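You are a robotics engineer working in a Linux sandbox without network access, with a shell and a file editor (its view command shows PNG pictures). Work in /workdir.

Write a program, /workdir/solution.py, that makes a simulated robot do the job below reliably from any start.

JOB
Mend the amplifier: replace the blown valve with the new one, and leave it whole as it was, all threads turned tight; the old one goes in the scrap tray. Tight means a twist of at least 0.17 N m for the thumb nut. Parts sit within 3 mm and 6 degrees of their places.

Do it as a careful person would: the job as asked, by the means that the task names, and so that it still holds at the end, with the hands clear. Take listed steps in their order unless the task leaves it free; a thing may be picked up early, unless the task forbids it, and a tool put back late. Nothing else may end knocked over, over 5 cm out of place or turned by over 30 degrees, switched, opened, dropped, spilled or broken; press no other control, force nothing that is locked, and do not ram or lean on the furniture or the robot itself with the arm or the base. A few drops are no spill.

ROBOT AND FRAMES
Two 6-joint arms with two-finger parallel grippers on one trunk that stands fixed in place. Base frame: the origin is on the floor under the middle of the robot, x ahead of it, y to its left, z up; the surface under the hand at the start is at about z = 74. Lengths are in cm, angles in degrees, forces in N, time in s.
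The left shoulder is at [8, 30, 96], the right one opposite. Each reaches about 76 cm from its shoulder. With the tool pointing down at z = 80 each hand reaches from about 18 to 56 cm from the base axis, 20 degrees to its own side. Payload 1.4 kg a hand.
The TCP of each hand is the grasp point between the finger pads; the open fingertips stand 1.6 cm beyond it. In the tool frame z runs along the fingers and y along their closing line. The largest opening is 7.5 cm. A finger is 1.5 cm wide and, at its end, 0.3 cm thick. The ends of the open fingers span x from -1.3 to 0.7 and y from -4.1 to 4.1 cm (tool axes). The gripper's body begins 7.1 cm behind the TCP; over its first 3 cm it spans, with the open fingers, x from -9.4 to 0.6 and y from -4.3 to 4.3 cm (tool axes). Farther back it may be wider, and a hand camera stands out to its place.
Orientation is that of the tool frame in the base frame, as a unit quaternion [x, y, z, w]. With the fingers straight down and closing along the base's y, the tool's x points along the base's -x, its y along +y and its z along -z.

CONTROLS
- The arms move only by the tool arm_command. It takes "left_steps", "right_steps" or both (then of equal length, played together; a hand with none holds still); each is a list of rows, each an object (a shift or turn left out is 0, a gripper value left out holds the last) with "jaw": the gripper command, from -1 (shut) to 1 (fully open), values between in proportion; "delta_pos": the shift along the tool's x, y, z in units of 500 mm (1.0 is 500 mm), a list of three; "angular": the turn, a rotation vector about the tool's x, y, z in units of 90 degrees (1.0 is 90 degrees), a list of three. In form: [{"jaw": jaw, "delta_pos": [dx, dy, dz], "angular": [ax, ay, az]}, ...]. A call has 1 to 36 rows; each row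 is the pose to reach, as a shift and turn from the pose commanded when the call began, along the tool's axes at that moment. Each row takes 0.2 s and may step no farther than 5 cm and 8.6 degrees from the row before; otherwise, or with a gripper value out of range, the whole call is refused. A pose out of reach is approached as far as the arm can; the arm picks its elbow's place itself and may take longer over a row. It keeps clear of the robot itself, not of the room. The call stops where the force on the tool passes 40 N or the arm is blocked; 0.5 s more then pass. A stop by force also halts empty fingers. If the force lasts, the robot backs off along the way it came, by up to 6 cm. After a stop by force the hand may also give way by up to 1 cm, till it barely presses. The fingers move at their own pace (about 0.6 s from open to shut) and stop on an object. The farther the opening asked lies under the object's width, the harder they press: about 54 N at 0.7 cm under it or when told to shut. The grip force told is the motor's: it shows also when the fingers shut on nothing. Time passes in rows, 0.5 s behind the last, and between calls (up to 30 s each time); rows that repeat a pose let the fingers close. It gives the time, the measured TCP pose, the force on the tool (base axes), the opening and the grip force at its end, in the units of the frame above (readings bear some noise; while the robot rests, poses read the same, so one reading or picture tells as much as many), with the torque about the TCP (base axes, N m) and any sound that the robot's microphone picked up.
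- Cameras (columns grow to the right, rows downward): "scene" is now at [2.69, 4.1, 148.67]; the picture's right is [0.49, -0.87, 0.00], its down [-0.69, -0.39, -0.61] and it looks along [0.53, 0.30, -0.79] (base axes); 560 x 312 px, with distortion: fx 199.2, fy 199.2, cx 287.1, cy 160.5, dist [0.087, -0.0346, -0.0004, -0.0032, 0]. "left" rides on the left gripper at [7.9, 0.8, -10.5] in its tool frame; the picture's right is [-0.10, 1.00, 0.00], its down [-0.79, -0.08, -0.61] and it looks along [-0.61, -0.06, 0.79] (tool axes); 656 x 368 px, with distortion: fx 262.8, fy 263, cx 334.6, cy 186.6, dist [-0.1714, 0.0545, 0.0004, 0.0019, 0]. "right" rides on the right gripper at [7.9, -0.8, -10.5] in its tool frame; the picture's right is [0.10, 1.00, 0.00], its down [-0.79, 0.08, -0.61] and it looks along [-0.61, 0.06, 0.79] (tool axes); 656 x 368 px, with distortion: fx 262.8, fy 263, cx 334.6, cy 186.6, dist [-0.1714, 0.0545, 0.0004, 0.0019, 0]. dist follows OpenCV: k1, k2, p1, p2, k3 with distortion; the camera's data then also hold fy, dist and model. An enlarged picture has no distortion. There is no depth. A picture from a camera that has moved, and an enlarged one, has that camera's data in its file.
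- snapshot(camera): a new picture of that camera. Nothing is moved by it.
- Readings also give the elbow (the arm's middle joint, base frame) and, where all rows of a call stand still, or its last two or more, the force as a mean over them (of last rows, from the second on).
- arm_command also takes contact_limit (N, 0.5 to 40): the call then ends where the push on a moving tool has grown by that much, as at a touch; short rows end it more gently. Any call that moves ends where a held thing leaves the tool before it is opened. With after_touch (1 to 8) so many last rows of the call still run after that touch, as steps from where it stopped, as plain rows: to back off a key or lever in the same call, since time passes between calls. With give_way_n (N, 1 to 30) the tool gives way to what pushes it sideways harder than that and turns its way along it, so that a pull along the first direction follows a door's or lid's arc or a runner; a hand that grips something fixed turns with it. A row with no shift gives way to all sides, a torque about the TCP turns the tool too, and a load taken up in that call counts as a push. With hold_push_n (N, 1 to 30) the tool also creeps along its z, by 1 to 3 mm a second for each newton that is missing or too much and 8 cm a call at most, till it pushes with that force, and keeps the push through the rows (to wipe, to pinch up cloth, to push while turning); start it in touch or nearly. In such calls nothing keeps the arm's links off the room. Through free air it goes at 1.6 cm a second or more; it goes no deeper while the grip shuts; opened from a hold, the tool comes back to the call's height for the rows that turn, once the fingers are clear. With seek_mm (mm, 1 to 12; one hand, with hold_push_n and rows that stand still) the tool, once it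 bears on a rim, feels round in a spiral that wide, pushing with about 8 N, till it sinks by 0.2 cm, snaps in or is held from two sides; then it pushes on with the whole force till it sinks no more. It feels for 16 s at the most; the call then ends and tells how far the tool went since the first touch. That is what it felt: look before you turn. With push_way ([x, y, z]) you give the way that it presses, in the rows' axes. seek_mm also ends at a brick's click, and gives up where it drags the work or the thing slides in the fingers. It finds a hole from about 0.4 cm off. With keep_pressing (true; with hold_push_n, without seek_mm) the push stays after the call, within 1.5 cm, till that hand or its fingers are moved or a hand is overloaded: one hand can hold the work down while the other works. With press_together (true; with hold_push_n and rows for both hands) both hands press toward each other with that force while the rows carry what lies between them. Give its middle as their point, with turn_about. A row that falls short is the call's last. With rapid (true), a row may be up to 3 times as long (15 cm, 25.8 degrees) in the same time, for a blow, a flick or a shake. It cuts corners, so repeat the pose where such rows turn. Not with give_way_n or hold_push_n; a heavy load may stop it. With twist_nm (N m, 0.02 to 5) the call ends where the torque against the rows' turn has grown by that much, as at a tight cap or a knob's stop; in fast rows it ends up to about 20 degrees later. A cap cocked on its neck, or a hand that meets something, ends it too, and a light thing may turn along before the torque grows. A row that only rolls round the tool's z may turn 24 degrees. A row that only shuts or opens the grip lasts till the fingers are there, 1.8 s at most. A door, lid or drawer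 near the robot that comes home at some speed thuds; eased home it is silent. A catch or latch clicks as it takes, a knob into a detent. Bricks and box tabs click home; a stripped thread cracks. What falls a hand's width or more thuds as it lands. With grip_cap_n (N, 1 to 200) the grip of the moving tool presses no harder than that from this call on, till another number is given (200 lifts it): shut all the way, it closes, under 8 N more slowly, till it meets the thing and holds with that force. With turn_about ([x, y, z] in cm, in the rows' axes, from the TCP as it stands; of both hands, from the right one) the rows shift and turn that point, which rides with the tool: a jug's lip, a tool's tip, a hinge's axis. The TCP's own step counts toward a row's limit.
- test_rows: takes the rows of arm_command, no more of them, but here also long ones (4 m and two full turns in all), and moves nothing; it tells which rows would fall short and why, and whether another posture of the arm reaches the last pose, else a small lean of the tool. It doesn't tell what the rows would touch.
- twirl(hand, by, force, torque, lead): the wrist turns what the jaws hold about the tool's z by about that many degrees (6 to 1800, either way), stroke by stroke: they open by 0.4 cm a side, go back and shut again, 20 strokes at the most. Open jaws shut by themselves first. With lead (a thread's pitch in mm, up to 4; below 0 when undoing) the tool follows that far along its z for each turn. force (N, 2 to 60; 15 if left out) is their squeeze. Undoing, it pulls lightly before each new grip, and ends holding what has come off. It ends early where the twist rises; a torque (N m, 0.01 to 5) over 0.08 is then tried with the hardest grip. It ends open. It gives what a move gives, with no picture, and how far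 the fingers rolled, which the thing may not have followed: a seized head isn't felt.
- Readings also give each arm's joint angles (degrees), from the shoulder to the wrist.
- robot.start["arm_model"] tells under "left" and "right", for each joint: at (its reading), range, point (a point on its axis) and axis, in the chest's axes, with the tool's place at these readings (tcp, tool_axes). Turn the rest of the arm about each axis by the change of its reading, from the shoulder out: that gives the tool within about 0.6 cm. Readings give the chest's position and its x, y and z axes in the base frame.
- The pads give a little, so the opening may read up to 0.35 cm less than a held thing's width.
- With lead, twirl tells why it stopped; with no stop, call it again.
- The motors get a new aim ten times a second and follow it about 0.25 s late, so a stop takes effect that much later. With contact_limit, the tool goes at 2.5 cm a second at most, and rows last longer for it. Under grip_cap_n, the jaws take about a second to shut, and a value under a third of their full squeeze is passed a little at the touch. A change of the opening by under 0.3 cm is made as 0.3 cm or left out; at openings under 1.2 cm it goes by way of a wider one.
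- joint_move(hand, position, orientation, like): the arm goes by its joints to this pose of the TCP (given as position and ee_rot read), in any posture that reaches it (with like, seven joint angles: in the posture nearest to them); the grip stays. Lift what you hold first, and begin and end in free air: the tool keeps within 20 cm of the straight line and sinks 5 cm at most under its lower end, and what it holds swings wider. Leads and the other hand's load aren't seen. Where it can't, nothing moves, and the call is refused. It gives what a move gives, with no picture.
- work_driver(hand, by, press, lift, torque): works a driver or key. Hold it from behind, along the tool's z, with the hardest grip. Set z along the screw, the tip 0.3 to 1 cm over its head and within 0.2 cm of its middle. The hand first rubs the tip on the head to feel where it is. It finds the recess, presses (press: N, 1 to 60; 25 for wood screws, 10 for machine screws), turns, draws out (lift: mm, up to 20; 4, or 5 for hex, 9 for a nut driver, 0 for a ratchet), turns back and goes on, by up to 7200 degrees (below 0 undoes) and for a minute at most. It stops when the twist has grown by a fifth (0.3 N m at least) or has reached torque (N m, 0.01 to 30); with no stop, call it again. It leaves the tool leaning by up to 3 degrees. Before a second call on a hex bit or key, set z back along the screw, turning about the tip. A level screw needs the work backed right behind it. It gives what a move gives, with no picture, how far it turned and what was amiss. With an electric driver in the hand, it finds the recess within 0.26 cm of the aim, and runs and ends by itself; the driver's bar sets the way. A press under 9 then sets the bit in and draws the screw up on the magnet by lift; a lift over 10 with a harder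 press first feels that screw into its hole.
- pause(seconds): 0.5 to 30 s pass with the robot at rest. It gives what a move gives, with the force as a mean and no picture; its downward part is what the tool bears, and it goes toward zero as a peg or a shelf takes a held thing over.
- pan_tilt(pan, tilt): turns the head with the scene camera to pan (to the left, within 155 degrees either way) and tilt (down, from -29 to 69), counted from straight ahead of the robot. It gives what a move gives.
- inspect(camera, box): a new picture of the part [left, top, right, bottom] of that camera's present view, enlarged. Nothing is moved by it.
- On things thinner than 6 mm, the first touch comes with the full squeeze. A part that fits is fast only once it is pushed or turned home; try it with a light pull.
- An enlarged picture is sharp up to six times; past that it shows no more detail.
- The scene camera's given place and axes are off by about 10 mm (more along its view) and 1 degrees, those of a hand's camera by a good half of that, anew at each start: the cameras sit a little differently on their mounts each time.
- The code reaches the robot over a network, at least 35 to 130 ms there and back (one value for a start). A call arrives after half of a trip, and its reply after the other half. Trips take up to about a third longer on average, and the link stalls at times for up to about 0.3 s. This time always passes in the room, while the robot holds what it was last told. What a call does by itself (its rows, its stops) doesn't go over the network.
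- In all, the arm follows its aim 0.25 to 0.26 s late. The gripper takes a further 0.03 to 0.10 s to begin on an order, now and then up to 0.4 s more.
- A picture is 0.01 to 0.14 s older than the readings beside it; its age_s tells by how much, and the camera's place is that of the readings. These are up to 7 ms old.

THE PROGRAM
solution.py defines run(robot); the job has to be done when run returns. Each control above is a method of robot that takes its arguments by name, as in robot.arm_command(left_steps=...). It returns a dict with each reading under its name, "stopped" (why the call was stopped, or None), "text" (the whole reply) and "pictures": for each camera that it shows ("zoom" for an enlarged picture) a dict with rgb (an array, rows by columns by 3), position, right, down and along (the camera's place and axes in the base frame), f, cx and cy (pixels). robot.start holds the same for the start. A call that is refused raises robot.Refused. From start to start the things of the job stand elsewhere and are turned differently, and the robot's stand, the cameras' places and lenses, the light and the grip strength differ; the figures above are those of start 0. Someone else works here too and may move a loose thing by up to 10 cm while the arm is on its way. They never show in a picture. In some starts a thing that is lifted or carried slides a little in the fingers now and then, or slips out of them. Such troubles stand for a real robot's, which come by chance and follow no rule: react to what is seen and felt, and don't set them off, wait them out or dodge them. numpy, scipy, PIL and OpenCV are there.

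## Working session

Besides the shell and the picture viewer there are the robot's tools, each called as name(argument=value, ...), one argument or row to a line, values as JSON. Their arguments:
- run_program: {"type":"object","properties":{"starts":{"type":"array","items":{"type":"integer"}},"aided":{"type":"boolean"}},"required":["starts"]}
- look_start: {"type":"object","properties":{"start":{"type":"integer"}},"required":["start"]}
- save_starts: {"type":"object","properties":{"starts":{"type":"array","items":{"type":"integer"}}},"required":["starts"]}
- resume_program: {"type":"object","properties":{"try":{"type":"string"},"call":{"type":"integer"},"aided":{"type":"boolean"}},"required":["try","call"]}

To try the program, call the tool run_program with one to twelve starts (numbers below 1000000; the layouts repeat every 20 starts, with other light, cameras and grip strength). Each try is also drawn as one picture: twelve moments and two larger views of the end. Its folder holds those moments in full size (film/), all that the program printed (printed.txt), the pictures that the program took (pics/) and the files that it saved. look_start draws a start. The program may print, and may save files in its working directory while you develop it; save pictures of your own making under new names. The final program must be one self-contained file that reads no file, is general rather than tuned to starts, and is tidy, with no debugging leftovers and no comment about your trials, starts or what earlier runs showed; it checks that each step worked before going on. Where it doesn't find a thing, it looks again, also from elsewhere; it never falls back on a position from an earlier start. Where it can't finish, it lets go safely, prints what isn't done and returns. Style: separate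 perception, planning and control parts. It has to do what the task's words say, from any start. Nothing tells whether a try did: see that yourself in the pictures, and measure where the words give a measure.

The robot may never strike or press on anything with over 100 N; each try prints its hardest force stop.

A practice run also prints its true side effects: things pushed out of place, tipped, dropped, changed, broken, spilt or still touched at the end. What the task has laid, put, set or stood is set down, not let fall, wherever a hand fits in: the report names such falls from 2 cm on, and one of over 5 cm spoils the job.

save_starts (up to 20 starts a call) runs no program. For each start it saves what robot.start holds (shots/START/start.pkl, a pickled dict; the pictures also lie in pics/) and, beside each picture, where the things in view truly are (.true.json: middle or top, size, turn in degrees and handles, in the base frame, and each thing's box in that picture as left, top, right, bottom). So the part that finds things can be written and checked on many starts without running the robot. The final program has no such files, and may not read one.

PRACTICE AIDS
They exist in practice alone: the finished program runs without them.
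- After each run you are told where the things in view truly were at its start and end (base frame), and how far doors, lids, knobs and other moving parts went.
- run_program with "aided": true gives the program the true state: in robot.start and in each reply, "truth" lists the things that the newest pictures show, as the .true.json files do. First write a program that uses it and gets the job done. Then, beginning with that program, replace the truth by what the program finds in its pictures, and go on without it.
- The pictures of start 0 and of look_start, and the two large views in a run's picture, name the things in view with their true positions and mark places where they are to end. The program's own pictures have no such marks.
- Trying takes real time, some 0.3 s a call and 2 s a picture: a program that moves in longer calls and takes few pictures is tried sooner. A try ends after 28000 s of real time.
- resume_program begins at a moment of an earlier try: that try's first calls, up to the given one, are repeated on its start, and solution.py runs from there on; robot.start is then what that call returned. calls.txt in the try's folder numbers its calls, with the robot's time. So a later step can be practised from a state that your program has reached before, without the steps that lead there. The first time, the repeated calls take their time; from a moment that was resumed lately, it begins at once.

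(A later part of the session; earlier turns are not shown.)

```bash
cd /workdir/dev; sed -n 1,330p p7_plan.py
```

```text
# =============================================================================
# Planning: grasps
# =============================================================================

def pinch_at(height, heading, tilt):
    """Tool poses that pinch a thing's z axis at a height."""
    return tool_pose(np.multiply.outer(height, UP), heading, tilt) @ shift(-PINCH)


def fingertips_at(height, heading, tilt):
    """Tool poses that pinch a thing's z axis with the fingertips reaching down to a height."""
    tools = pinch_at(0.0, heading, tilt)
    tips = apply(tools, [(0.72, 0, 1.37), (-0.48, 0, 1.55)])
    return raised(tools, height - tips[..., 2].min(-1))


def backed_off(tool, distance):
    """The tool drawn back as steeply as it can be without its fingers sweeping sideways."""
    closing = tool[..., :3, 1]
    return shift(distance * unit(UP - closing[..., 2:] * closing)) @ tool


def valve_grasps():
    rings = ((5.5, np.arange(15, 106, 15)), (4.1, np.arange(45, 106, 15)), (2.1, np.arange(30, 166, 15)))
    return np.concatenate([pinch_at(height, 0, np.r_[tilts, -tilts]) for height, tilts in rings])


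def all_round(heights, headings, steepest, spins):
    """Pinches of a thing's z axis at every tilt, deep and shallow, in rows of those alike but for a spin."""
    grasps = pinch_at(*combinations(heights, headings, np.arange(-steepest, steepest + 1, 5)))
    return turn_z(np.arange(0, 360, 360 / spins)) @ np.concatenate([grasps, grasps @ shift(0, 0, -0.3)])[:, None]


@dataclass
class Handling:
    """How a part is gripped and put on the amplifier."""

    grasps: np.ndarray  # tool poses in the part's frame
    rescues: np.ndarray  # many more of them, for a part that lies badly
    width: float        # between the fingers
    force: float        # of the grip
    lift: float         # rise that frees it from the amplifier
    catches: tuple      # heights over its seat at which it may catch on the way down
    capture: float      # how far off it may be and still go on
    spins: bool = False  # its turn about its own axis does not matter
    snaps: bool = False  # it needs a firm push
    slides: float = 0.0  # below this height it may be slid about to find its way

    @property
    def opening(self):
        return self.width + 1.35


NUT_HANDLING = Handling(fingertips_at(0.35, 0, np.arange(10, 36, 5)), all_round(0.8, 0, 180, 72),
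                        2.4, 30, 4.0, (1.3,), 0.12, spins=True)
CAGE_HANDLINGS = [Handling(pinch_at(11.9, *combinations((heading - 180, heading), np.arange(-30, 41, 10))),
                           all_round(11.9, heading, 55, 2), width, 200, 13.5, (9.6, 1.6), 0.2, slides=3.0)
                  for heading, width in ((90, 4.8), (180, 1.4))]
BAR_HANDLING = Handling(fingertips_at(0.18, *combinations((0, 180), np.arange(-20, 36, 5))), all_round(0.6, 0, 55, 2),
                        1.75, 35, 5.0, (3.1, 1.8), 0.13, slides=4.0)
SHIELD_HANDLING = Handling(pinch_at(7.3, *combinations(np.arange(0, 360, 15), (10, 20, 30))),
                           all_round(6.5, 0, 120, 72), 4.05, 30, 13.0, (2.9, 1.45), 0.25, snaps=True)
VALVE_HANDLING = Handling(valve_grasps(), all_round((2.1, 4.1, 5.8), 0, 150, 72),
                          3.0, 25, 7.5, (1.35,), 0.14, spins=True, snaps=True)
HOVER = 4.5


@dataclass
class Place:
    """The poses that a thing may have somewhere, and the rise that takes it clear of there."""

    poses: np.ndarray
    lift: float = HOVER
    costs: np.ndarray = 0.0
    steepest: float = 180.0


@dataclass
class Hold:
    """A hand with one of a thing's grasps."""

    hand: str
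    grasp: int


@dataclass
class Transfer:
    """The holds that take a thing from one pose to another, and what that costs."""

    holds: list
    start: np.ndarray
    end: np.ndarray
    cost: float


def other_hand(hand):
    return HANDS[1 - HANDS.index(hand)]


def strain(margin):
    """The cost of working near the joints' limits."""
    return np.where(margin > 3, 0.012 * np.maximum(25 - margin, 0) ** 2, np.inf)


def crowding(room):
    """The cost of working near other things."""
    return np.where(room > 0.2, 8 * np.maximum(1.2 - room, 0) ** 2, np.inf)


def brink(table, points):
    """The cost of leaving a thing that can roll near the table's edge."""
    return 0.08 * np.maximum(12 - table.lookup(table.inland, points, 0), 0) ** 2


def hand_balls(opening):
    return np.vstack([finger_balls(opening), LINK_BALLS[6]])


def keep_off(radii):
    """How far the centres of balls keep from things. Fingertips may come nearer than the rest."""
    return radii - 0.35 * (radii < 0.45)


def over_table(tools, rows):
    """Whether balls that ride with the tool stay clear of the table."""
    return (tools[..., 2, :3] @ rows[:, :3].T + tools[..., 2, 3:] - keep_off(rows[:, 3])).min(-1) > TABLE + 0.2


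# =============================================================================
# Planning: room and routes
# =============================================================================

class Space:
    """What one arm has to keep clear of."""

    def __init__(self, world, hand, without=(), extra=()):
        self.hand, self.table, self.calibration = hand, world.table, world.calibration
        self.bodies = [(np.eye(4), TRUNK), *extra] + [
            (thing.pose, thing.bulk) for thing in world.present()
            if thing not in without and thing.carrier is not world.arms[hand]]

    def distance(self, points):
        """How far points are from things other than the table."""
        flat = points.reshape(-1, 3)
        distance = self.table.distance(flat) + 0.3
        for pose, solids in self.bodies:
            local, corners = apply(inverse(pose), flat), corners_of(solids)
            near = np.flatnonzero(((local > corners.min(0) - 11) & (local < corners.max(0) + 11)).all(1))
            for solid in solids if len(near) else ():
                distance[near] = np.minimum(distance[near], solid.distance(local[near]))
        return distance.reshape(points.shape[:-1])

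    def room_at(self, joints, opening, load=np.zeros((0, 4))):
        """The arm's least clearance in each posture."""
        centres, radii = arm_balls(self.hand, joints, opening, load)
        distance = np.minimum(self.distance(centres), centres[..., 2] - TABLE)
        return (distance - keep_off(radii)).min(-1)

    def room(self, tools, opening, load=np.zeros((0, 4))):
        return self.room_at(solve_arm(self.hand, tools)[0], opening, load)

    def room_to_work(self, tools, opening, lift):
        """The least room on the way to each tool pose and away from it."""
        passed = [backed_off(tools, back) for back in (0, 1.5, HOVER)] + [raised(tools, lift)]
        return np.min([self.room(poses, opening) for poses in passed], axis=0)

    def margin(self, tools, lift):
        passed = (tools, raised(tools, lift), backed_off(tools, min(lift, HOVER)))
        return np.min([self.calibration.margin(self.hand, poses) for poses in passed], axis=0)

    def vias(self, ends):
        """Poses to go by: above and behind both ends, and high in front of the shoulder."""
        base = arm_base(self.hand)
        outward = (ends[:, :3, 3] - base) * [1, 1, 0]
        near = [shift(rise * UP - pull * unit(outward)) @ ends
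                for pull, rise in zip(*combinations((0, 7, 15), (0, 5, 11, 19))) if pull or rise]
        bearings, reach, rise, tilt = combinations(np.linspace(*bearing(outward), 3), (30, 42), (8, 18), (25, 60))
        high = shift(base) @ turn_z(bearings) @ tool_pose(np.column_stack([reach, 0 * reach, rise]), 0, tilt)
        vias = np.concatenate([*near, ends @ shift(0, 0, -7), high])
        return vias[self.calibration.margin(self.hand, vias) > 2]

    def route(self, start, goal, opening, load, wanted):
        """Tool poses from start to goal, closer together where there is less room, or None."""
        ends = np.array([start, goal])
        joints = solve_arm(self.hand, np.concatenate([ends, self.vias(ends)]))[0]
        weighted = joints * (0.7, 0.7, 0.6, 0.4, 0.3, 0.2)
        end_room, legs = self.room_at(joints[:2], opening, load), {}

        def leg(a, b):
            count = int(np.linalg.norm(weighted[a] - weighted[b])) + 2
            postures = np.linspace(joints[a], joints[b], count)
            tools, room = arm_frames(self.hand, postures)[-1], self.room_at(postures, opening, load)
            needed = (end_room - 0.25 + 0.12 * cdist(tools[:, :3, 3], ends[:, :3, 3])).min(1)
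            return (tools, room) if (room >= np.minimum(wanted, needed)).all() else None

        lengths = cdist(weighted, weighted) + 4
        for _ in range(400):
            previous = dijkstra(lengths, indices=0, return_predecessors=True)[1]
            if previous[1] < 0:
                break
            nodes = [1]
            while nodes[0]:
                nodes.insert(0, previous[nodes[0]])
            for pair in zip(nodes, nodes[1:]):
                legs[pair] = legs.get(pair) or leg(*pair)
                if legs[pair] is None:
                    lengths[pair] = lengths[pair[::-1]] = np.inf
                    break
            else:
                return [tool for pair in zip(nodes, nodes[1:]) for tool in paced(*legs[pair])]
        return None


def paced(tools, room):
    """Every so many of a path's poses, so that each makes one row."""
    chosen, last = [], tools[0]
    for tool, following, space in zip(tools[1:], tools[2:], room[1:]):
        distance, angle = gap(last, following)
        if distance > np.clip(space, 1.5, 4.6) or angle > 7.8:
            chosen.append(tool)
            last = tool
    return chosen + [tools[-1]]


# =============================================================================
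# Planning: passing a valve from hand to hand
# =============================================================================

class HandOvers:
    """Which grasps of a valve can follow each other, and where."""

    SPINS, BACK, COST = np.arange(0, 360, 30), 6.0, 14.0

    def __init__(self, calibration, handling):
        self.calibration, self.handling = calibration, handling
        x, y, z, heading, slope = combinations((33, 41), (-12, 0, 12), (100, 109), self.SPINS, np.arange(15, 180, 30))
        middles = shift(x, y, z) @ turn_z(heading) @ turn_y(slope) @ shift(0, 0, -4)
        self.poses = middles[:, None] @ turn_z(self.SPINS)
        grasps = handling.grasps
        self.strain = {hand: np.array([self.strain_of(hand, self.poses @ grasp) for grasp in grasps]) for hand in HANDS}
        self.crowding = np.full((len(grasps), len(grasps), len(self.SPINS)), np.inf)
        heights = apply(grasps, PINCH)[:, 2]
        for a, b in np.argwhere(heights[:, None] > heights + 1.9):
            self.crowding[a, b] = crowding(self.room_between(grasps[a], turn_z(self.SPINS) @ grasps[b]) - 0.25)
            self.crowding[b, a] = np.roll(self.crowding[a, b, ::-1], 1)

    def strain_of(self, hand, tools):
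        margins = [self.calibration.margin(hand, tools @ shift(0, 0, -back)) for back in (0, self.BACK)]
        return strain(np.minimum(*margins) - 3)

    def room_between(self, first, seconds):
        """The least gap between two hands at the valve, also while either backs away."""
        rows = hand_balls(self.handling.opening - 0.5)
        rooms = []
        for back_a, back_b in ((0, 0), (2.5, 0), (0, 2.5)):
            a = apply(first @ shift(0, 0, -back_a), rows[:, :3])
            b = apply(seconds @ shift(0, 0, -back_b), rows[:, :3])
            gaps = cdist(b.reshape(-1, 3), a).reshape(len(b), len(a), len(a)) - rows[:, 3] - rows[:, 3:]
            rooms.append(gaps.min((1, 2)))
        return np.min(rooms, axis=0)

    def table(self):
        """The cost of passing between each grasp of the left hand and each of the right."""
        costs = np.full(self.crowding.shape, np.inf)
        for a, b, k in np.argwhere(np.isfinite(self.crowding)):
            both = self.strain["left"][a] + np.roll(self.strain["right"][b], -k, axis=1)
            costs[a, b, k] = np.partition(both.ravel(), 8)[8] + self.crowding[a, b, k] + self.COST
        return costs.min(2)

    def choices(self, giver, taker, in_hand):
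        """The giver's poses and the taker's turns about the valve, the best first."""
        costs = self.strain_of(giver.hand, self.poses @ inverse(in_hand))[..., None] + np.stack(
            [np.roll(self.strain[taker.hand][taker.grasp], -k, axis=1) + self.crowding[giver.grasp, taker.grasp, k]
             for k in range(len(self.SPINS))], -1)
        costs += 0.1 * (self.poses[..., 2, 3, None] - 100)
        for index in np.argsort(costs, axis=None)[:min(300, np.isfinite(costs).sum())]:
            middle, spin, k = np.unravel_index(index, costs.shape)
            yield self.poses[middle, spin], turn_z(self.SPINS[k])


# =============================================================================
# Planning: shifting a thing that lies badly
# =============================================================================

@dataclass
class Rescue:
    """A way to take a thing just as it lies. `grasp` holds once the fingers have squared it."""

    cost: float
    hand: str
    grasp: np.ndarray
    tool: np.ndarray
    opening: float


class Rescuer:
    """Finds how to take a thing that no usual grasp suits, and where to leave it handier."""

    TILTS = np.arange(-35, 76, 5)

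    def __init__(self, world, thing, without=()):
        self.world, self.thing, self.handling = world, thing, thing.handling
        self.spaces = {hand: Space(world, hand, [thing, *without]) for hand in HANDS}

    def endings(self, grasps):
        """The thing on the table for each grasp and tilt of the tool, and how far from upright that is."""
        poses = tool_pose((0, 0, 0), 0, self.TILTS) @ inverse(grasps)[:, None]
        poses = raised(poses, TABLE + 0.3 - apply(poses, corners_of(self.thing.solids))[..., 2].min(-1))
        off = np.abs(angle_between(poses[..., :3, 2], UP)[..., None] - self.thing.slopes)
        costs = np.where(off < 16, (off / 6) ** 2 + self.thing.slopes / 2, np.inf).min(-1)
        return poses, np.where(over_table(poses @ grasps[:, None], hand_balls(self.handling.opening)), costs, np.inf)

    def pinches(self, hand, skew):
        """The best few rescues by a hand whose fingers are turned by `skew` against the thing."""
        grasps, space, opening = self.handling.rescues, self.spaces[hand], self.handling.opening + 0.04 * abs(skew)
        tools = self.thing.pose @ grasps
        points = tools[..., :3, :3] @ PINCH + tools[..., :3, 3]
        tools = shift(points) @ turn_z(skew) @ shift(-points) @ tools
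        shallow = np.arange(len(grasps)) >= len(grasps) / 2
        costs = 12 * tools[..., 2, 1] ** 2 + (self.endings(grasps[:, 0])[1].min(1) + 2 * shallow + (skew / 7) ** 2)[:, None]
        usable = np.isfinite(costs) & (np.abs(tools[..., 2, 1]) < 0.6) & over_table(tools, hand_balls(opening))
        grasps, tools, costs = grasps[usable], tools[usable], costs[usable]
        costs += strain(space.margin(tools, HOVER))
        best = np.argsort(costs)[:min(600, np.isfinite(costs).sum())]
        if not len(best):
            return []
        costs = costs[best] + crowding(space.room_to_work(tools[best], opening, HOVER))
        return [Rescue(costs[i], hand, grasps[best[i]], tools[best[i]], opening)
```

```bash
cd /workdir/dev; sed -n 330,650p p7_plan.py
```

```text
        return [Rescue(costs[i], hand, grasps[best[i]], tools[best[i]], opening)
                for i in np.argsort(costs)[:5] if np.isfinite(costs[i])]

    def rescues(self):
        found = [one for hand in HANDS for skew in (0, -12, 12, -24, 24) for one in self.pinches(hand, skew)]
        return sorted(found, key=lambda one: one.cost)

    def place(self, hand, grasp):
        """Poses on bare table, with room around them and within easy reach of a hand."""
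        table, size = self.world.table, bounding_ball(self.thing.solids)[1]
        points = table.points[::3, ::3].reshape(-1, 3)
        room = np.minimum(table.lookup(table.free(), points, 0), self.spaces[hand].distance(points + 2 * UP)) - size
        reach = np.linalg.norm((points - arm_base(hand))[:, :2], axis=1)
        costs = (0.3 * np.maximum(6 - room, 0) ** 2 + ((reach - 43) / 7) ** 2 + brink(table, points)
                 + 0.15 * np.linalg.norm(points - self.thing.middle(), axis=1))
        best = np.argsort(np.where(room > 0, costs, np.inf))[:min(60, (room > 0).sum()):3]
        (poses,), (ending_costs,) = self.endings(grasp[None])
        spot, heading, tilt = combinations(best, np.arange(0, 360, 15), np.flatnonzero(np.isfinite(ending_costs)))
        spot, tilt = spot.astype(int), tilt.astype(int)
        poses = shift(points[spot] - TABLE * UP) @ turn_z(heading) @ poses[tilt]
        # What is still to be stood up is best left with its top toward the arm.
        away = (poses[:, :2, 2] * unit((points[spot] - arm_base(hand))[:, :2])).sum(1) * (len(self.thing.slopes) > 1)
        return Place(poses, costs=costs[spot] + ending_costs[tilt] + 6 * away)


# =============================================================================
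# Planning: the moves of the job
# =============================================================================

class Planner:
    def __init__(self, world):
        self.world, self.calibration = world, world.calibration
        self.spots = {}
        for nut in world.nuts:
            nut.handling = NUT_HANDLING
        world.cage.handling, world.bar.handling, world.shield.handling = CAGE_HANDLINGS[0], BAR_HANDLING, SHIELD_HANDLING
        world.old_valve.handling = world.new_valve.handling = VALVE_HANDLING

    @cached_property
    def hand_overs(self):
        return HandOvers(self.calibration, VALVE_HANDLING)

    @cached_property
    def passing(self):
        """Cheapest costs and predecessors between all holds of a valve, the left hand's first."""
        table = self.hand_overs.table()
        none = np.full(table.shape, np.inf)
        return dijkstra(np.block([[none, table], [table.T, none]]), return_predecessors=True)

    @staticmethod
    def rest_pose(hand):
        return shift(arm_base(hand)) @ turn_z(55 * SIDE[hand]) @ tool_pose((30, 0, 6), 0, 20)

    def space_and_load(self, arm):
        """What an arm has to keep clear of right now, and balls for what it carries."""
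        space = Space(self.world, arm.hand, extra=[self.world.arm_body(self.world.arms[other_hand(arm.hand)])])
        thing = self.world.load(arm)
        if thing is None:
            return space, np.zeros((0, 4))
        return space, np.column_stack([apply(thing.offset, thing.balls[:, :3]), thing.balls[:, 3]])

    def route(self, arm, goal, opening, wanted):
        if self.calibration.margin(arm.hand, goal) < 0.5:
            return None
        space, load = self.space_and_load(arm)
        routes = (space.route(arm.pose, goal, opening, load, wanted / part) for part in (1, 2, 6))
        return next(filter(None, routes), None)

    def way_out(self, arm):
        """The nearest pose with some room, straight above or behind the hand."""
        space, load = self.space_and_load(arm)
        rises = np.arange(0, 15.0, 2)
        tools = np.concatenate([raised(arm.pose, rises), arm.pose @ shift(0, 0, -rises[:5])])
        room = space.room(tools, arm.opening, load)
        worth = np.minimum(room, 2.5) - 0.04 * np.r_[rises, 2 * rises[:5]]
        return tools[np.argmax(np.where(self.calibration.margin(arm.hand, tools) > 0.5, worth, -np.inf))]

    def opening(self, hand, thing, tool):
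        """How far to open a hand for a grasp: wider than needed where there is room."""
        space, needed = Space(self.world, hand, [thing]), thing.handling.opening
        tools = np.array([backed_off(tool, back) for back in (0, 1.5, 3)])
        return next((needed + more for more in (1.0, 0.5) if space.room(tools, needed + more).min() > 0.8), needed)

    def pressing(self, part):
        """The hold, and the part's pose for it, that suit a firm push best."""
        place, grasps = self.whereabouts(part), part.handling.grasps
        place.lift = HOVER + 1
        costs, poses = np.hstack([self.options(Space(self.world, hand, [part]), part, grasps, place) for hand in HANDS])
        best = costs.argmin()
        if not np.isfinite(costs[best]):
            return None
        return Hold(HANDS[best // len(grasps)], best % len(grasps)), place.poses[int(poses[best])]

    def viewpoints(self, hand, target, distances, room, count):
        """Tool poses, as unlike each other as may be, whose camera looks down at a point."""
        heading, tilt, distance = combinations(np.arange(0, 360, 15), np.arange(-10, 46, 7), distances)
        attitudes = tool_pose((0, 0, 0), heading, tilt)
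        cameras = attitudes @ CAMERA_MOUNT[hand]
        tools = shift(target - cameras[:, :3, 3] - distance[:, None] * cameras[:, :3, 2]) @ attitudes
        costs = strain(self.calibration.margin(hand, tools) - 4) + 0.25 * distance + 6 * cameras[:, 2, 2]
        usable = np.isfinite(costs)
        usable[usable] = Space(self.world, hand).room(tools[usable], 7.5) > room
        tools, costs, chosen = tools[usable], costs[usable], []
        joints, novelty = solve_arm(hand, tools)[0], np.full(len(tools), 90.0)
        for _ in range(min(count, len(tools))):
            chosen.append(np.argmin(costs - 0.08 * novelty))
            novelty = np.minimum(novelty, np.linalg.norm(joints - joints[chosen[-1]], axis=1))
        return tools[chosen]

    def seat(self, part, steepest=41.0):
        handling = part.handling
        spins = turn_z(np.arange(0, 360, 10) if handling.spins else np.zeros(1))
        return Place(self.world.chassis.pose @ part.seat @ spins, handling.lift, steepest=steepest)

    def socket(self):
        """The new valve's seat, for any hand that can put it in."""
        return self.seat(self.world.new_valve, 76.0)

    def whereabouts(self, thing):
        """The `Hold` that a thing is in, or the place from which it can be taken."""
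        if thing.carrier in self.world.arms.values():
            return Hold(thing.carrier.hand, thing.grasp)
        handling = thing.handling
        poses = thing.pose @ turn_z(np.arange(0, 360, 5) if handling.spins else np.zeros(1))
        return Place(poses, handling.lift, steepest=41.0) if self.world.fitted(thing) else Place(poses)

    def in_tray(self):
        """A valve on the tray's floor, lying or with one end raised a little."""
        x, heading, slope, spin = combinations((-1.5, 0, 1.5), np.arange(0, 360, 20), (62, 76, 90, 104),
                                               np.arange(0, 360, 20))
        poses = shift(x, 0, 0) @ turn_z(heading) @ turn_y(slope) @ shift(0, 0, -4) @ turn_z(spin)
        corners = apply(poses, corners_of(self.world.old_valve.solids))
        room = ((6.1, 4.6) - np.abs(corners[..., :2])).min((1, 2))
        poses = self.world.tray.pose @ raised(poses, TRAY_FLOOR - corners[..., 2].min(1))
        costs = crowding(room - 0.5) + np.abs(slope - 90) / 6
        return Place(poses[np.isfinite(costs)], costs=costs[np.isfinite(costs)])

    def options(self, space, thing, grasps, place):
        """For each grasp, the cost and the index of the pose that suits it best at a place."""
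        tools, opening = place.poses @ grasps[:, None], thing.handling.opening
        tilt, slant = angle_between(tools[..., :3, 2], -UP), np.abs(tools[..., 2, 1])
        costs = place.costs + 12 * slant ** 2 + np.abs(tilt - 12) / (8 if place.steepest < 180 else 30)
        possible = (tilt < place.steepest) & over_table(tools, LINK_BALLS[6])
        costs[possible] += strain(space.margin(tools[possible], place.lift))
        costs[~possible] = np.inf
        order = np.argsort(costs + np.random.default_rng(0).exponential(1.0, costs.shape), axis=1)
        checked = np.zeros(costs.shape, bool)
        np.put_along_axis(checked, order[:, :max(40, 400 // len(grasps))], True, axis=1)
        checked &= np.isfinite(costs)
        if checked.any():
            costs[checked] += crowding(space.room_to_work(tools[checked], opening, place.lift))
        costs[~checked] = np.inf
        return costs.min(1), costs.argmin(1)

    def transfer(self, thing, goal, without=(), liked=None):
        """The best way to take a thing from where it is to a place, or None."""
        source = self.whereabouts(thing)
        grasps, held = thing.handling.grasps.copy(), isinstance(source, Hold)
        holds = [Hold(hand, grasp) for hand in HANDS for grasp in range(len(grasps))]
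        spaces = [Space(self.world, hand, (thing, *without)) for hand in HANDS]
        if held:
            grasps[source.grasp] = inverse(thing.offset)
            first = np.where([hold == source for hold in holds], 0, np.inf)
        else:
            first, starts = np.hstack([self.options(space, thing, grasps, source) for space in spaces])
            first -= [6 * (hold == liked) for hold in holds]
        last, ends = np.hstack([self.options(space, thing, grasps, goal) for space in spaces])
        between, previous = np.where(np.eye(len(holds)), 0, np.inf), None
        if thing.handling is VALVE_HANDLING and (first + last).min() > first.min() + last.min() + HandOvers.COST:
            between, previous = self.passing
        totals = first[:, None] + between + last
        a, b = np.unravel_index(totals.argmin(), totals.shape)
        if not np.isfinite(totals[a, b]):
            return None
        chain = [b]
        while chain[0] != a:
            chain.insert(0, previous[a, chain[0]])
        start = thing.pose if held else source.poses[int(starts[a])]
        return Transfer([holds[i] for i in chain], start, goal.poses[int(ends[b])], totals[a, b])

    def rescue(self, thing):
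        """A way to take a thing, unless it is in a hand, and the pose to leave it in; or None."""
        rescuer, arm = Rescuer(self.world, thing), thing.carrier
        for rescue in [Rescue(0, arm.hand, inverse(thing.offset), arm.pose, 0)] if arm else rescuer.rescues()[:12]:
            place = rescuer.place(rescue.hand, rescue.grasp)
            if len(place.poses):
                (cost,), (index,) = self.options(rescuer.spaces[rescue.hand], thing, rescue.grasp[None], place)
                if np.isfinite(cost):
                    return rescue, place.poses[index]
        return None

    def hand_over(self, thing, giver, taker):
        """The valve's pose for the giver, and the same turned for the taker's grasp."""
        grasp, opening = VALVE_HANDLING.grasps[taker.grasp], VALVE_HANDLING.opening
        giver_space, taker_space = (Space(self.world, hold.hand, [thing]) for hold in (giver, taker))
        for pose, spin in self.hand_overs.choices(giver, taker, thing.offset):
            giving, taking = (tool @ shift(0, 0, np.array([0, -HandOvers.BACK]))
                              for tool in (pose @ inverse(thing.offset), pose @ spin @ grasp))
            if min(giver_space.room(giving, opening).min(), taker_space.room(taking, opening).min()) < 3:
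                continue
            (a, radii), (b, _) = (arm_balls(hold.hand, solve_arm(hold.hand, tools[0])[0], opening - 0.5)
                                  for hold, tools in ((giver, giving), (taker, taking)))
            if (cdist(a, b) - radii - radii[:, None] - 1.5 * (np.maximum(radii, radii[:, None]) > 3.5)).min() > 0.2:
                return pose, spin
        return None

    def strokes(self, nut, hold=None):
        """The hold and the widest sweep of turns (low, high) in which a nut can be worked."""
        handling, spins, best = nut.handling, np.arange(0, 720, 5), None
        poses = self.world.chassis.pose @ nut.seat @ turn_z(spins[:72])
        for option in [hold] if hold else [Hold(hand, i) for hand in HANDS for i in range(len(handling.grasps))]:
            space, tools = Space(self.world, option.hand, [nut]), poses @ handling.grasps[option.grasp]
            margin = space.margin(tools, 1.0)
            usable = margin > np.clip(margin.max() / 3, 4, 12)
            usable[usable] = space.room(tools[usable], handling.opening) > 0.2
            runs, count = ndimage.label(np.tile(usable, 2))
            for sweep in (spins[runs == label] for label in range(1, count + 1)):
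                tools = self.world.chassis.pose @ nut.seat @ turn_z(sweep.mean()) @ handling.grasps[option.grasp]
                worth = min(np.ptp(sweep), 220) - 2 * angle_between(tools[:3, 2], -UP)
                if np.ptp(sweep) >= 50 and space.margin(tools, HOVER) > 3 and (best is None or worth > best[0]):
                    best = worth, option, sweep[0], sweep[-1]
        return best and best[1:]

    def fetching_arm(self):
        """Balls where an arm will be when it picks up the new valve."""
        world, valve = self.world, self.world.new_valve
        if not valve.known or valve.carrier is not None:
            return None
        parts = [*world.covers, world.old_valve]
        plan = self.transfer(valve, self.socket(), parts)
        ways = [(plan.holds[0].hand, plan.start @ VALVE_HANDLING.grasps[plan.holds[0].grasp])] if plan else [
            (rescue.hand, rescue.tool) for rescue in Rescuer(world, valve, parts).rescues()]
        return next((Balls(*arm_balls(hand, solve_arm(hand, tool)[0], 7.5)) for hand, tool in ways), None)

    def holds_for(self, part):
        """The costs and holds, one for a hand at most, in which a cover comes off the amplifier."""
        world = self.world
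        if not world.fitted(part):
            return [] if part.carrier is None or part.grasp is None else [(0, Hold(part.carrier.hand, part.grasp))]
        if part in world.nuts:
            strokes = self.strokes(part)
            return [(0, strokes[0])] if strokes else []
        outer, grasps = world.covers[:world.covers.index(part) + 1], part.handling.grasps
        costs = {hand: self.options(Space(world, hand, outer), part, grasps, self.seat(part))[0] for hand in HANDS}
        return [(2 * cost.min(), Hold(hand, cost.argmin())) for hand, cost in costs.items() if np.isfinite(cost.min())]

    def choose_cage_handling(self):
        """Take the cage by the ends of its handle if that is easy, or else by its sides."""
        cage, costs = self.world.cage, []
        for cage.handling in CAGE_HANDLINGS:
            costs.append(min((cost for cost, _ in self.holds_for(cage)), default=np.inf))
        cage.handling = CAGE_HANDLINGS[int(costs[1] + 7 < costs[0])]

    def spot_for(self, part, hold, poses, taken, fetching_arm):
        """The cost and the best of some poses on the table for a cover in a hold."""
        table, seat = self.world.table, (self.world.chassis.pose @ part.seat)[:3, 3]
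        space, grasp = Space(self.world, hold.hand, [part], taken), part.handling.grasps[hold.grasp]
        footprint = part.balls[part.balls[:, 2] == part.balls[0, 2]]
        room = table.lookup(table.free(), apply(poses, footprint[:, :3]), 0).min(1) - footprint[0, 3]
        poses, room = poses[room > 0.6], room[room > 0.6]
        costs = strain(space.margin(poses @ grasp, HOVER) - 3)
        poses, room, costs = (values[np.isfinite(costs)] for values in (poses, room, costs))
        centres = apply(poses, footprint[:, :3])
        room = np.minimum(room, space.distance(centres).min(1) - footprint[0, 3])
        costs += 0.6 * np.maximum(4.5 - room, 0) ** 2 + 0.15 * np.linalg.norm(poses[:, :3, 3] - seat, axis=1)
        costs += np.abs(solve_arm(hold.hand, poses @ grasp)[0][:, 5]) / 90
        costs += brink(table, poses[:, :3, 3]) * (len(part.slopes) > 1)
        if fetching_arm:
            tops = (centres + UP * np.ptp(part.balls[:, 2])).reshape(-1, 3)
            costs += 5 * np.clip(7 - fetching_arm.distance(tops).reshape(centres.shape[:2]).min(1), 0, 5)
        place = Place(poses[room > 0.6], costs=costs[room > 0.6])
        if not len(place.poses):
            return np.inf, None
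        (cost,), (index,) = self.options(space, part, grasp[None], place)
        return cost, place.poses[index]

    def allot_spots(self):
        """Choose a spot on the bare table for each cover that is not lying there yet."""
        world, table = self.world, self.world.table
        points = table.points[::2, ::2][(table.free() > 2)[::2, ::2]]
        points = points[np.linalg.norm(points - world.chassis.pose[:3, 3], axis=1) < 42]
        lattice = (shift(points)[:, None] @ turn_z(np.arange(0, 360, 15))).reshape(-1, 4, 4)
        fetching_arm, taken, self.spots = self.fetching_arm(), [], {}
        for part in (world.cage, *world.nuts, world.shield, world.bar):
            lowest = np.inf
            for hold_cost, hold in self.holds_for(part):
                cost, pose = self.spot_for(part, hold, lattice, taken, fetching_arm)
                if hold_cost + cost < lowest:
                    lowest, self.spots[part] = hold_cost + cost, pose
            if part in self.spots:
                taken.append((self.spots[part], part.bulk))

    def spot(self, part):
        spins = turn_z(np.arange(0, 360, 15) if part.handling.spins else np.zeros(1))
        return Place(raised(self.spots[part], 0.4) @ spins) if part in self.spots else None


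class HoleSearch:
    """Where a hole may be, given the tries that have missed it. A part skids a little as it lands."""

    def __init__(self, centre, capture):
        offsets = np.column_stack(combinations(*[np.linspace(-4.5, 4.5, 25) * capture] * 2))
        square = (offsets ** 2).sum(1) / capture ** 2
        self.points, self.capture, self.skid = centre + offsets, capture, np.zeros(2)
        self.belief = np.exp(-square / 2.5) + 0.05 * np.exp(-square / 12)

    def reached_from(self, starts, skid):
        distances = np.min([cdist(starts + part * skid, self.points) for part in np.linspace(0, 1, 7)], axis=0)
        return np.exp(-(distances / self.capture) ** 4)

    def best(self):
        return self.points[np.argmax(self.reached_from(self.points, 0.7 * self.skid) @ self.belief)]

    def missed(self, start, end):
        self.belief *= 1 - 0.65 * self.reached_from(start[None], end - start)[0]
        self.skid = (self.skid + end - start) / 2
```

```bash
cd /workdir/dev; cat p6_world.py; cat p5_control.py
```

```text
# =============================================================================
# Perception: the things of the job and where they are
# =============================================================================

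PINCH = np.array([-0.1, 0.0, 0.9])


def standing(period):
    """The ways to stand for a thing that looks the same after turning by `period`."""
    return turn_z(np.arange(0, period, 15.0))


def lying(middle, height, tilt):
    """The ways to lie for a round thing, with its middle over the origin."""
    return standing(360) @ shift(0, 0, height) @ turn_y(tilt) @ shift(0, 0, -middle)


def brassiness(view, table_colour):
    rgb = view.without_glare().blurred(1.0) / table_colour
    return (rgb[..., 1] - rgb[..., 2]) / (rgb[..., 1] + rgb[..., 2] + 0.1)


def brass_patch(view, table_colour, near, radius):
    """A mask of the patch that shows most brass within `radius` of a point."""
    brass = ndimage.binary_opening(brassiness(view, table_colour) > 0.17, iterations=2)
    patches = ndimage.label(ndimage.binary_fill_holes(brass))[0]
    around = view.outline(shift(near), [disc(0, 0, radius, 0, "brass")])
    return patches == 1 + np.bincount(patches[around], minlength=2)[1:].argmax()


def fit_outline(view, patch, solids, poses, loyalty=0.0):
    """Slide a body level onto a patch, from whichever of some poses covers it best.

    The first pose is kept unless another has more support by `loyalty`.
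    """
    def middle(mask):
        moments = cv2.moments(mask.astype(np.uint8))
        return view.on_plane(np.array([moments["m10"], moments["m01"]]) / max(moments["m00"], 1), height)

    height = apply(poses[0], bounding_ball(solids)[0])[2]
    fits, goal = [], middle(patch)
    for pose in poses if patch.any() else ():
        pose = shift(*(goal - pose[:3, 3])[:2], 0) @ pose
        pose = shift(goal - middle(view.outline(pose, solids))) @ pose
        outline = view.outline(pose, solids)
        overlap = (outline & patch).sum() / (outline | patch).sum()
        fits.append(Fit(pose, support=overlap ** 2, amount=np.sqrt(patch.sum())))
    return max(fits, key=lambda fit: fit.support + loyalty * (fit is fits[0]), default=Fit(poses[0]))


def face_roughness(view, pose):
    """How much the brightness changes across a nut's top, between its hole and its rim."""
    radii, angles = np.linspace(0.42, 0.98, 15)[:, None], np.linspace(0, 2 * np.pi, 48, endpoint=False)
    points = np.stack(np.broadcast_arrays(radii * np.cos(angles), radii * np.sin(angles), NUT_HEIGHT), -1)
    pixels, depth = view.project(apply(pose, points))
    shade = np.log(view.colours(pixels, round(max(0.7, 0.02 * view.f / depth.mean()), 1)).mean(-1) + 20)
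    return np.abs(shade[4:] + shade[:-4] - 2 * shade[2:-2]).max(0).mean()


def right_way_round(view, pose):
    """A nut's pose, turned over if need be. The face that shows is plain unless it bears the collar."""
    facing = unit(apply(inverse(pose), view.pose[:3, 3]))[2]
    if abs(facing) < 0.42:
        return pose
    over = shift(0, 0, NUT_HEIGHT + COLLAR) @ turn_y(180)
    top_shown = pose if facing > 0 else pose @ over
    return top_shown if face_roughness(view, top_shown) < 0.15 else top_shown @ over


class Thing:
    """A thing of the job. It stands at `offset` from its carrier, or else in the base frame.

    `seat` is its place on the amplifier, `grasp` the number of its latest grasp among those of its
    `handling`, and `bias` the error, in the tool's frame, of its fit when it is in a hand. A fit
    with more support than `sure` leaves no doubt.
    """

    def __init__(self, name, solids, attitudes, seat=None, bulk=None, sure=0.62):
        self.name, self.solids, self.attitudes, self.seat, self.sure = name, solids, attitudes, seat, sure
        self.bulk, self.balls = bulk or solids, cover(solids)
        self.slopes = np.unique(np.rint(angle_between(attitudes[:, :3, 2], UP)))
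        self.known, self.carrier, self.offset = False, None, None
        self.handling, self.grasp, self.bias = None, None, np.eye(4)

    @property
    def pose(self):
        return self.offset if self.carrier is None else self.carrier.pose @ self.offset

    def middle(self, pose=None):
        return apply(self.pose if pose is None else pose, bounding_ball(self.solids)[0])

    def bottom(self, pose):
        return apply(pose, corners_of(self.solids))[:, 2].min()

    def floor(self, pose):
        """The height of what bears it."""
        return self.bottom(pose) if self.bottom(pose) > TABLE + 1.5 else TABLE

    def stands_on_table(self):
        return self.known and self.pose[2, 2] > 0.9 and self.floor(self.pose) == TABLE

    def shown_in(self, view):
        return view.without_glare() if self.solids is NUT else view

    def put(self, pose, carrier=None):
        self.known, self.carrier = True, carrier
        self.offset = pose if carrier is None else inverse(carrier.pose) @ pose

    def come_to_rest(self):
        """Tip into the nearest of the ways to rest on a table."""
        axis, middle = self.pose[:3, 2], self.middle()
        tips = self.slopes - angle_between(axis, UP)
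        tip = turn(np.radians(tips[np.abs(tips).argmin()]) * unit(np.cross(UP, axis)))
        self.put(shift(middle) @ tip @ shift(-middle) @ self.pose)

    def lose(self):
        self.put(self.pose)
        self.known = False


class World:
    """What is believed about the table, and how pictures correct it."""

    def __init__(self, calibration, arms):
        self.calibration, self.arms, self.table = calibration, arms, TableMap()
        self.uncluttered = self.table.explained
        valve_seat, valve_attitudes = shift(0, 0, DECK + 0.1), lying(4, 1.5, 92)
        nut_attitudes = np.vstack([standing(1), lying(0.7, NUT_RADIUS, 90), [shift(0, 0, NUT_HEIGHT) @ turn_y(180)]])
        self.chassis = Thing("amplifier", CHASSIS, standing(360))
        self.nuts = [Thing("thumb nut", NUT, nut_attitudes, shift(x, 0, DECK + CAGE_HEIGHT)) for x in (-STUD_X, STUD_X)]
        self.cage = Thing("guard cage", CAGE, standing(180), shift(0, 0, DECK), CAGE_BULK)
        self.bar = Thing("keeper bar", BAR, standing(180), shift(0, 0, DECK + SHIELD_HEIGHT), sure=0.7)
        self.shield = Thing("valve shield", SHIELD, np.vstack([standing(1), lying(4.4, 2.04, 90)]), shift(0, 0, DECK))
        self.old_valve = Thing("blown valve", valve_solids("brown"), valve_attitudes, valve_seat, sure=0.73)
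        self.new_valve = Thing("new valve", valve_solids("black"), valve_attitudes, valve_seat, sure=0.73)
        self.tray = Thing("scrap tray", TRAY, standing(180), bulk=TRAY_BULK)
        self.stand = Thing("valve stand", STAND, standing(180))
        self.covers = [*self.nuts, self.cage, self.bar, self.shield]
        self.things = [self.chassis, *self.covers, self.old_valve, self.new_valve, self.tray, self.stand]
        self.chassis.carrier, self.chassis.offset = calibration, np.eye(4)
        for part in (*self.covers, self.old_valve):
            part.carrier, part.offset = self.chassis, part.seat

    def load(self, arm):
        return next((thing for thing in self.things if thing.carrier is arm), None)

    def fitted(self, part):
        return part.carrier is self.chassis

    def present(self):
        return [thing for thing in self.things if (self.chassis if self.fitted(thing) else thing).known]

    def shape(self, thing):
        """A thing's solids with those of the parts fitted to it."""
        return thing.solids + [solid.shifted(part.offset[:3, 3])
                               for part in self.things if part.carrier is thing for solid in part.solids]

    def arm_body(self, arm):
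        return np.eye(4), [Balls(*arm_balls(arm.hand, arm.true_joints, arm.opening))]

    def own_bodies(self, view):
        """The robot as a view shows it."""
        return [(np.eye(4), TRUNK)] + [(arm.pose, finger_solids(arm.opening)) if hand == view.camera
                                       else self.arm_body(arm) for hand, arm in self.arms.items()]

    def surroundings(self, view, thing):
        return self.own_bodies(view) + [(other.pose, other.solids) for other in self.present()
                                        if other is not thing and other.carrier is not thing]

    def map_table(self, view):
        colour, self.table = self.table.colour_in(view), TableMap()
        resting = [(thing.pose, thing.solids) for thing in self.present()]
        self.table.update(view, colour, resting, self.own_bodies(view))
        self.uncluttered = self.uncluttered | self.table.explained

    def fit_fingers(self, view, before=None):
        """Fit the fingers in their own camera's view, going on from an earlier fit."""
        view.pose = CAMERA_MOUNT[view.camera]
        pose, doubt = np.eye(4), spread(view.pose, (0.4, 0.4, 0.7), 0.4)
        if before:
            pose, doubt = before.pose, 2 * before.covariance + 0.003 * doubt
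        return fit_body([view], pose, finger_solids(self.arms[view.camera].opening), doubt, spacing=4)

    def observe_amplifier(self, view):
        """Learn from a picture of the amplifier. Returns False if it is not to be seen where it should be."""
        calibration, shape, others = self.calibration, self.shape(self.chassis), self.surroundings(view, self.chassis)
        calibration.loosen_amplifier(0.02, 0.05)
        doubt = 2 * calibration.amplifier_doubt(view) + spread(view.pose, 0.1, 0.3)
        fit = fit_body([view], calibration.amplifier, shape, doubt, others)
        if fit.support < 0.8:
            again = fit_body([view], fit.pose, shape, doubt / 4, others)
            fit = again if again.support > fit.support + 0.05 else fit
        if fit.support < 0.6 or fit.amount < 40 or calibration.surprise(view, fit)[2] > 6.5:
            return False
        calibration.learn(view, fit)
        view.pose = calibration.true_camera(view.camera, view.reported, view.joints)
        return True

    def relearn_arm(self, view):
        """Learn an arm's errors afresh, if its camera's picture shows the amplifier."""
        before = self.calibration.covariance.copy()
        self.calibration.loosen_arm(view.camera)
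        if self.observe_amplifier(view):
            return True
        self.calibration.covariance = before
        return False

    def fit_resting(self, view, thing, guess, distance, angle):
        """Fit a thing that may have slid and turned on the table by about so much."""
        if thing in self.nuts and guess[2, 2] < 0.9:
            patch = brass_patch(view, self.table.colour_in(view), thing.middle(guess), 3 * distance)
            return fit_outline(view, patch, NUT, turn_z(angle * np.r_[0:7, -6:0]) @ guess, loyalty=0.03)
        freedom = spread(shift(thing.middle(guess)), (distance, distance, 0.05), (0.3, 0.3, angle))
        fit = fit_body([thing.shown_in(view)], guess, self.shape(thing), self.calibration.camera_doubt(view) + freedom,
                       self.surroundings(view, thing), spacing=5)
        if thing is not self.chassis:
            # The distance told by its size is about as doubtful as the height of the table.
            ray, sunk = thing.middle(fit.pose) - view.pose[:3, 3], thing.floor(guess) - thing.bottom(fit.pose)
            fit.pose = shift(0.4 * sunk * ray[2] * ray / (ray @ ray)) @ fit.pose
        return fit

    def fit_gripped(self, view, thing, distance, angle):
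        """Fit a thing that may have slid and swung between the fingers by about so much."""
        tool = self.arms[view.camera].pose
        freedom = spread(tool @ shift(PINCH), (distance, 0.04, distance), (0.4, angle, 0.4))
        bias = tool @ thing.bias @ inverse(tool)
        fit = fit_body([thing.shown_in(view)], bias @ thing.pose, thing.solids, freedom,
                       self.surroundings(view, thing), spacing=5)
        fit.pose = inverse(bias) @ fit.pose
        return fit

    def fit_seated(self, view, part):
        """Fit a part that should be sitting on its seat."""
        pose = self.chassis.pose @ part.seat
        freedom = spread(shift(part.middle(pose)), (0.12, 0.12, 0.5), (1.5, 1.5, 1.5))
        return fit_body([view], pose, part.solids, freedom, self.surroundings(view, part), spacing=5)

    def tray_is_filled(self, view):
        """Whether something covers a part of the tray's floor."""
        x, y = combinations(np.linspace(-5.5, 5.5, 34), np.linspace(-4, 4, 25))
        pixels, depth = view.project(apply(self.tray.pose, np.column_stack([x, y, 0 * x + TRAY_FLOOR])))
        seen = view.contains(pixels) & (view.cast(pixels, self.own_bodies(view))[0] > depth)
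        return (warmth(view.colours(pixels[None])[0][seen]) > -0.08).sum() > 20

    def resting_points(self, view, pixel):
        """Where the middle of a nut that shows at a pixel can be: over the table, or on top of something."""
        points = [view.on_plane(pixel, TABLE + 0.7)]
        for thing in self.present():
            for solid in thing.bulk:
                point = view.on_plane(pixel, apply(thing.pose, solid.corners)[:, 2].max() + 0.7)
                if solid.distance(apply(inverse(thing.pose), [point - 0.7 * UP]))[0] < 0.2:
                    points.append(point)
        return [point for point in points if self.table.lookup(self.uncluttered, point, False)]

    def nut_guesses(self, view, nut):
        """Places where a view shows a bit of brass that belongs to nothing else."""
        brass = brassiness(view, self.table.colour_in(view)) > 0.26
        stats, pixels = cv2.connectedComponentsWithStats(brass.astype(np.uint8))[2:]
        pixels, sizes = pixels[1:], np.sqrt(stats[1:, cv2.CC_STAT_AREA]) / view.f
        hidden_from, found = view.cast(pixels, self.surroundings(view, nut))[0], []
        for pixel, size, limit in zip(pixels[sizes > 0.005], sizes[sizes > 0.005], hidden_from[sizes > 0.005]):
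            for point in self.resting_points(view, pixel):
                depth = view.project(point)[1]
                if depth < limit and 0.6 < size * depth < 3.4:
                    doubt = 0.1 * np.linalg.norm(point - nut.middle()) + abs(size * depth - 2)
                    found.append((doubt, shift(point - 0.7 * UP)))
        return [pose for _, pose in sorted(found, key=lambda hit: hit[0])[:4]]

    def guesses(self, view, thing):
        """Where in a view a lost thing may be, the likeliest first."""
        if thing in self.nuts:
            return self.nut_guesses(view, thing)
        found = scan(view, self.table, self.shape(thing), thing.attitudes, self.surroundings(view, thing), 4)
        if thing is not self.chassis and thing.offset is not None:
            found.sort(key=lambda hit: 0.003 * np.linalg.norm(thing.middle(hit[1]) - thing.middle()) - hit[0])
        return [pose for score, pose in found if score > 0.1]

    def recognise_nut(self, view, nut, guess, radius):
        patch, floor = brass_patch(view, self.table.colour_in(view), nut.middle(guess), radius), nut.floor(guess)
        fit = fit_outline(view, patch, NUT, raised(np.concatenate([nut.attitudes, turn_z(7.5) @ nut.attitudes]), floor))
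        if fit.support < 0.52:
            return None
        pose = right_way_round(view, fit.pose)
        return fit_outline(view, patch, NUT, [raised(pose, floor - nut.bottom(pose))]).pose

    def recognise(self, view, thing, guess, radius):
        """The pose of a thing that a view shows within `radius` of a guess, if it does."""
        if thing in self.nuts:
            return self.recognise_nut(view, thing, guess, radius)
        near = guess[:3, 3] if thing is self.chassis else thing.middle(guess)
        others, fits = self.surroundings(view, thing), []
        for slope in thing.slopes:
            attitudes = thing.attitudes[np.abs(angle_between(thing.attitudes[:, :3, 2], UP) - slope) < 1]
            found = search(view, self.table, self.shape(thing), attitudes, near, radius, others, 2 if slope > 45 else 1)
            fits += [self.fit_resting(view, thing, guess, 0.8, 8) for score, guess in found if score > 0.15]
        best = max(fits, key=lambda fit: fit.support, default=None)
        return best.pose if best and best.support > thing.sure else None


# =============================================================================
# Control: the robot's calls, and moves to true poses
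# =============================================================================

class Trouble(Exception):
    """A step did not work."""


class Rig:
    """The robot, its latest readings and its cameras."""

    def __init__(self, robot):
        self.robot, self.readings = robot, dict(robot.start)
        self.lenses, self.sounds = dict(robot.start["pictures"]), ""
        self.calibration = Calibration()
        self.arms = {hand: Arm(self, hand) for hand in HANDS}

    def call(self, name, **arguments):
        before = {hand: arm.joints for hand, arm in self.arms.items()}
        try:
            reply = getattr(self.robot, name)(**arguments)
        except self.robot.Refused as refusal:
            raise Trouble(f"the robot refused {name}: {refusal}") from refusal
        self.readings.update(reply)
        self.sounds += str(reply.get("heard") or "")
        for hand, arm in self.arms.items():
            if np.abs(arm.joints - before[hand]).max() > 0.15:
                self.calibration.arm_moved(hand, arm.joints - before[hand])
        return reply

    def place_view(self, view):
        view.pose = self.calibration.true_camera(view.camera, view.reported, view.joints)
        return view

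    def camera(self, camera):
        if camera == "scene":
            return self.calibration.true_camera(camera, camera_pose(self.lenses[camera]), None)
        return self.arms[camera].pose @ self.calibration.mount[camera]

    def picture(self, camera, points=None, margin=8):
        """A view of the whole field, or enlarged to some base-frame points."""
        lens = self.lenses[camera]
        size = np.array(lens["rgb"].shape[1::-1], float)
        low, high = np.zeros(2), size
        if points is not None:
            local = apply(inverse(self.camera(camera)), points)
            flat = np.clip(local[:, :2] / np.maximum(local[:, 2:], 1), -1.5, 1.5)
            k1, k2 = lens.get("dist", (0, 0))[:2]
            square = (flat ** 2).sum(1, keepdims=True)
            pixels = lens["f"] * flat * (1 + k1 * square + k2 * square ** 2) + [lens["cx"], lens["cy"]]
            low, high = np.clip(pixels.min(0) - margin, 0, size), np.clip(pixels.max(0) + margin, 0, size)
            half = size * np.clip(((high - low) / size).max(), 1 / 6, 1) / 2
            middle = np.clip((low + high) / 2, half, size - half)
            low, high = middle - half, middle + half
        picture = self.call("inspect", camera=camera, box=[int(v) for v in np.rint(np.r_[low, high])])["pictures"]["zoom"]
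        view = View(picture)
        view.camera, view.joints = camera, self.arms[camera].joints if camera in HANDS else None
        return self.place_view(view)

    def overview(self, pan):
        """Turn the head and take a picture of its whole field."""
        self.call("pan_tilt", pan=pan, tilt=57.0)
        self.lenses["scene"] = self.call("snapshot", camera="scene")["pictures"]["scene"]
        return self.picture("scene")


class Arm:
    """One arm. Poses given to it are true ones; `aim` is what its motors were last told."""

    OPEN = 7.5
    STIFFNESS = np.array([80, 80, 80, 10, 10, 10])  # N m per radian

    def __init__(self, rig, hand):
        self.rig, self.hand = rig, hand
        self.aim = self.read
        self.droop = np.zeros(6)

    def reading(self, name):
        return np.array(self.rig.readings[f"{self.hand}_{name}"], float)

    @property
    def read(self):
        return shift(self.reading("position")) @ turn(Rotation.from_quat(self.reading("ee_rot")).as_rotvec())

    @property
    def joints(self):
        q, side = self.reading("joint angles"), SIDE[self.hand]
        return np.array([-side * q[0], q[1], q[3], q[4], side * (q[5] - 90), -side * q[6]])

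    @property
    def true_joints(self):
        return self.joints + self.rig.calibration.joint_errors(self.hand)

    @property
    def pose(self):
        return self.rig.calibration.true_tool(self.hand, self.read, self.joints)

    @property
    def opening(self):
        return float(self.reading("width"))

    def aim_for(self, pose):
        return self.aim_at(self.rig.calibration.joints_for(self.hand, pose) + self.droop)

    def aim_at(self, joints):
        return arm_frames(self.hand, np.clip(joints, JOINT_RANGE[:, 0] + 0.5, JOINT_RANGE[:, 1] - 0.5))[-1]

    def play(self, aims, opening=None, **options):
        """Send motor poses as rows. Returns False if a limit on the twist ended them."""
        for first in range(0, len(aims), 36):
            rows = []
            for aim in aims[first:first + 36]:
                twist = to_twist(inverse(self.aim) @ aim)
                rows.append({"delta_pos": (twist[:3] / 50).tolist(), "angular": (twist[3:] * 2 / np.pi).tolist()})
                if opening is not None:
                    rows[-1]["jaw"] = float(np.clip(2 * opening / self.OPEN - 1, -1, 1))
            reply = self.rig.call("arm_command", **{self.hand + "_steps": rows}, **options)
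            self.aim = self.read if reply["stopped"] or "out of reach" in reply["text"] else aim
            if "torque grew" in str(reply["stopped"]):
                return False
            if reply["stopped"]:
                raise Trouble(f"the {self.hand} arm was stopped ({reply['stopped']})")
        return True

    def follow(self, poses, step=3.5, opening=None, rest=0, **options):
        """Go through true poses on straight lines, at most `step` cm a row."""
        aims, last = [], self.aim
        for pose in poses:
            goal = self.aim_for(pose)
            twist = to_twist(inverse(last) @ goal)
            distance, angle = gap(last, goal)
            count = max(1, int(np.ceil(max(distance / step, angle / 8.2))))
            aims += [last @ from_twist(twist * (i + 1) / count) for i in range(count)]
            last = goal
        self.play(aims + aims[-1:] * rest, opening, **options)

    def move(self, pose, **options):
        self.follow([pose], **options)

    def trim(self, pose, gain):
        """Learn from how far the joints have stayed short of a pose that they were told."""
        calibration = self.rig.calibration
        goal, told = calibration.joints_for(self.hand, pose), solve_arm(self.hand, self.aim)[0]
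        self.droop = np.clip(told - goal + gain * (goal - calibration.joints_for(self.hand, self.pose)), -3, 3)

    def settle(self, pose, point=(0, 0, 0), distance=0.07, angle=0.5, tries=5):
        """Nudge the joints against their friction till a point of the tool is where `pose` has it."""
        for _ in range(tries):
            near = np.linalg.norm(apply(self.pose, point) - apply(pose, point)) < distance
            if near and gap(self.pose, pose)[1] < angle or self.reading("contact_force")[2] > 10:
                return
            self.trim(pose, 0.9)
            self.play([self.aim_for(pose)])

    def relax(self):
        """Stop pressing on whatever the hand touches."""
        self.droop = np.zeros(6)
        self.move(self.pose, step=0.5)

    def push(self, pose, point, force):
        """Press down with a force at a base-frame point, without letting the tool leave `pose`."""
        joints = self.rig.calibration.joints_for(self.hand, pose)
        torques = joint_twists(self.hand, joints).T @ np.r_[-force * UP, np.cross(point, -force * UP)] / 100
        told = np.linspace(solve_arm(self.hand, self.aim)[0], joints + np.degrees(torques / self.STIFFNESS), 5)
        self.play([self.aim_at(joints) for joints in told[[1, 2, 3, 4, 4, 4]]])

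    def close(self, force):
        self.play([self.aim], 0, grip_cap_n=force)

    def open(self, opening):
        """Open the fingers, and wait till they have let go."""
        for _ in range(3):
            self.play([self.aim], opening)
            if self.opening > opening - 0.45:
                return
        raise Trouble(f"the {self.hand} hand does not open")

    def grips(self, width, slack=0.5):
        return abs(self.opening - width) < slack and self.reading("gripper_force") > 4
```

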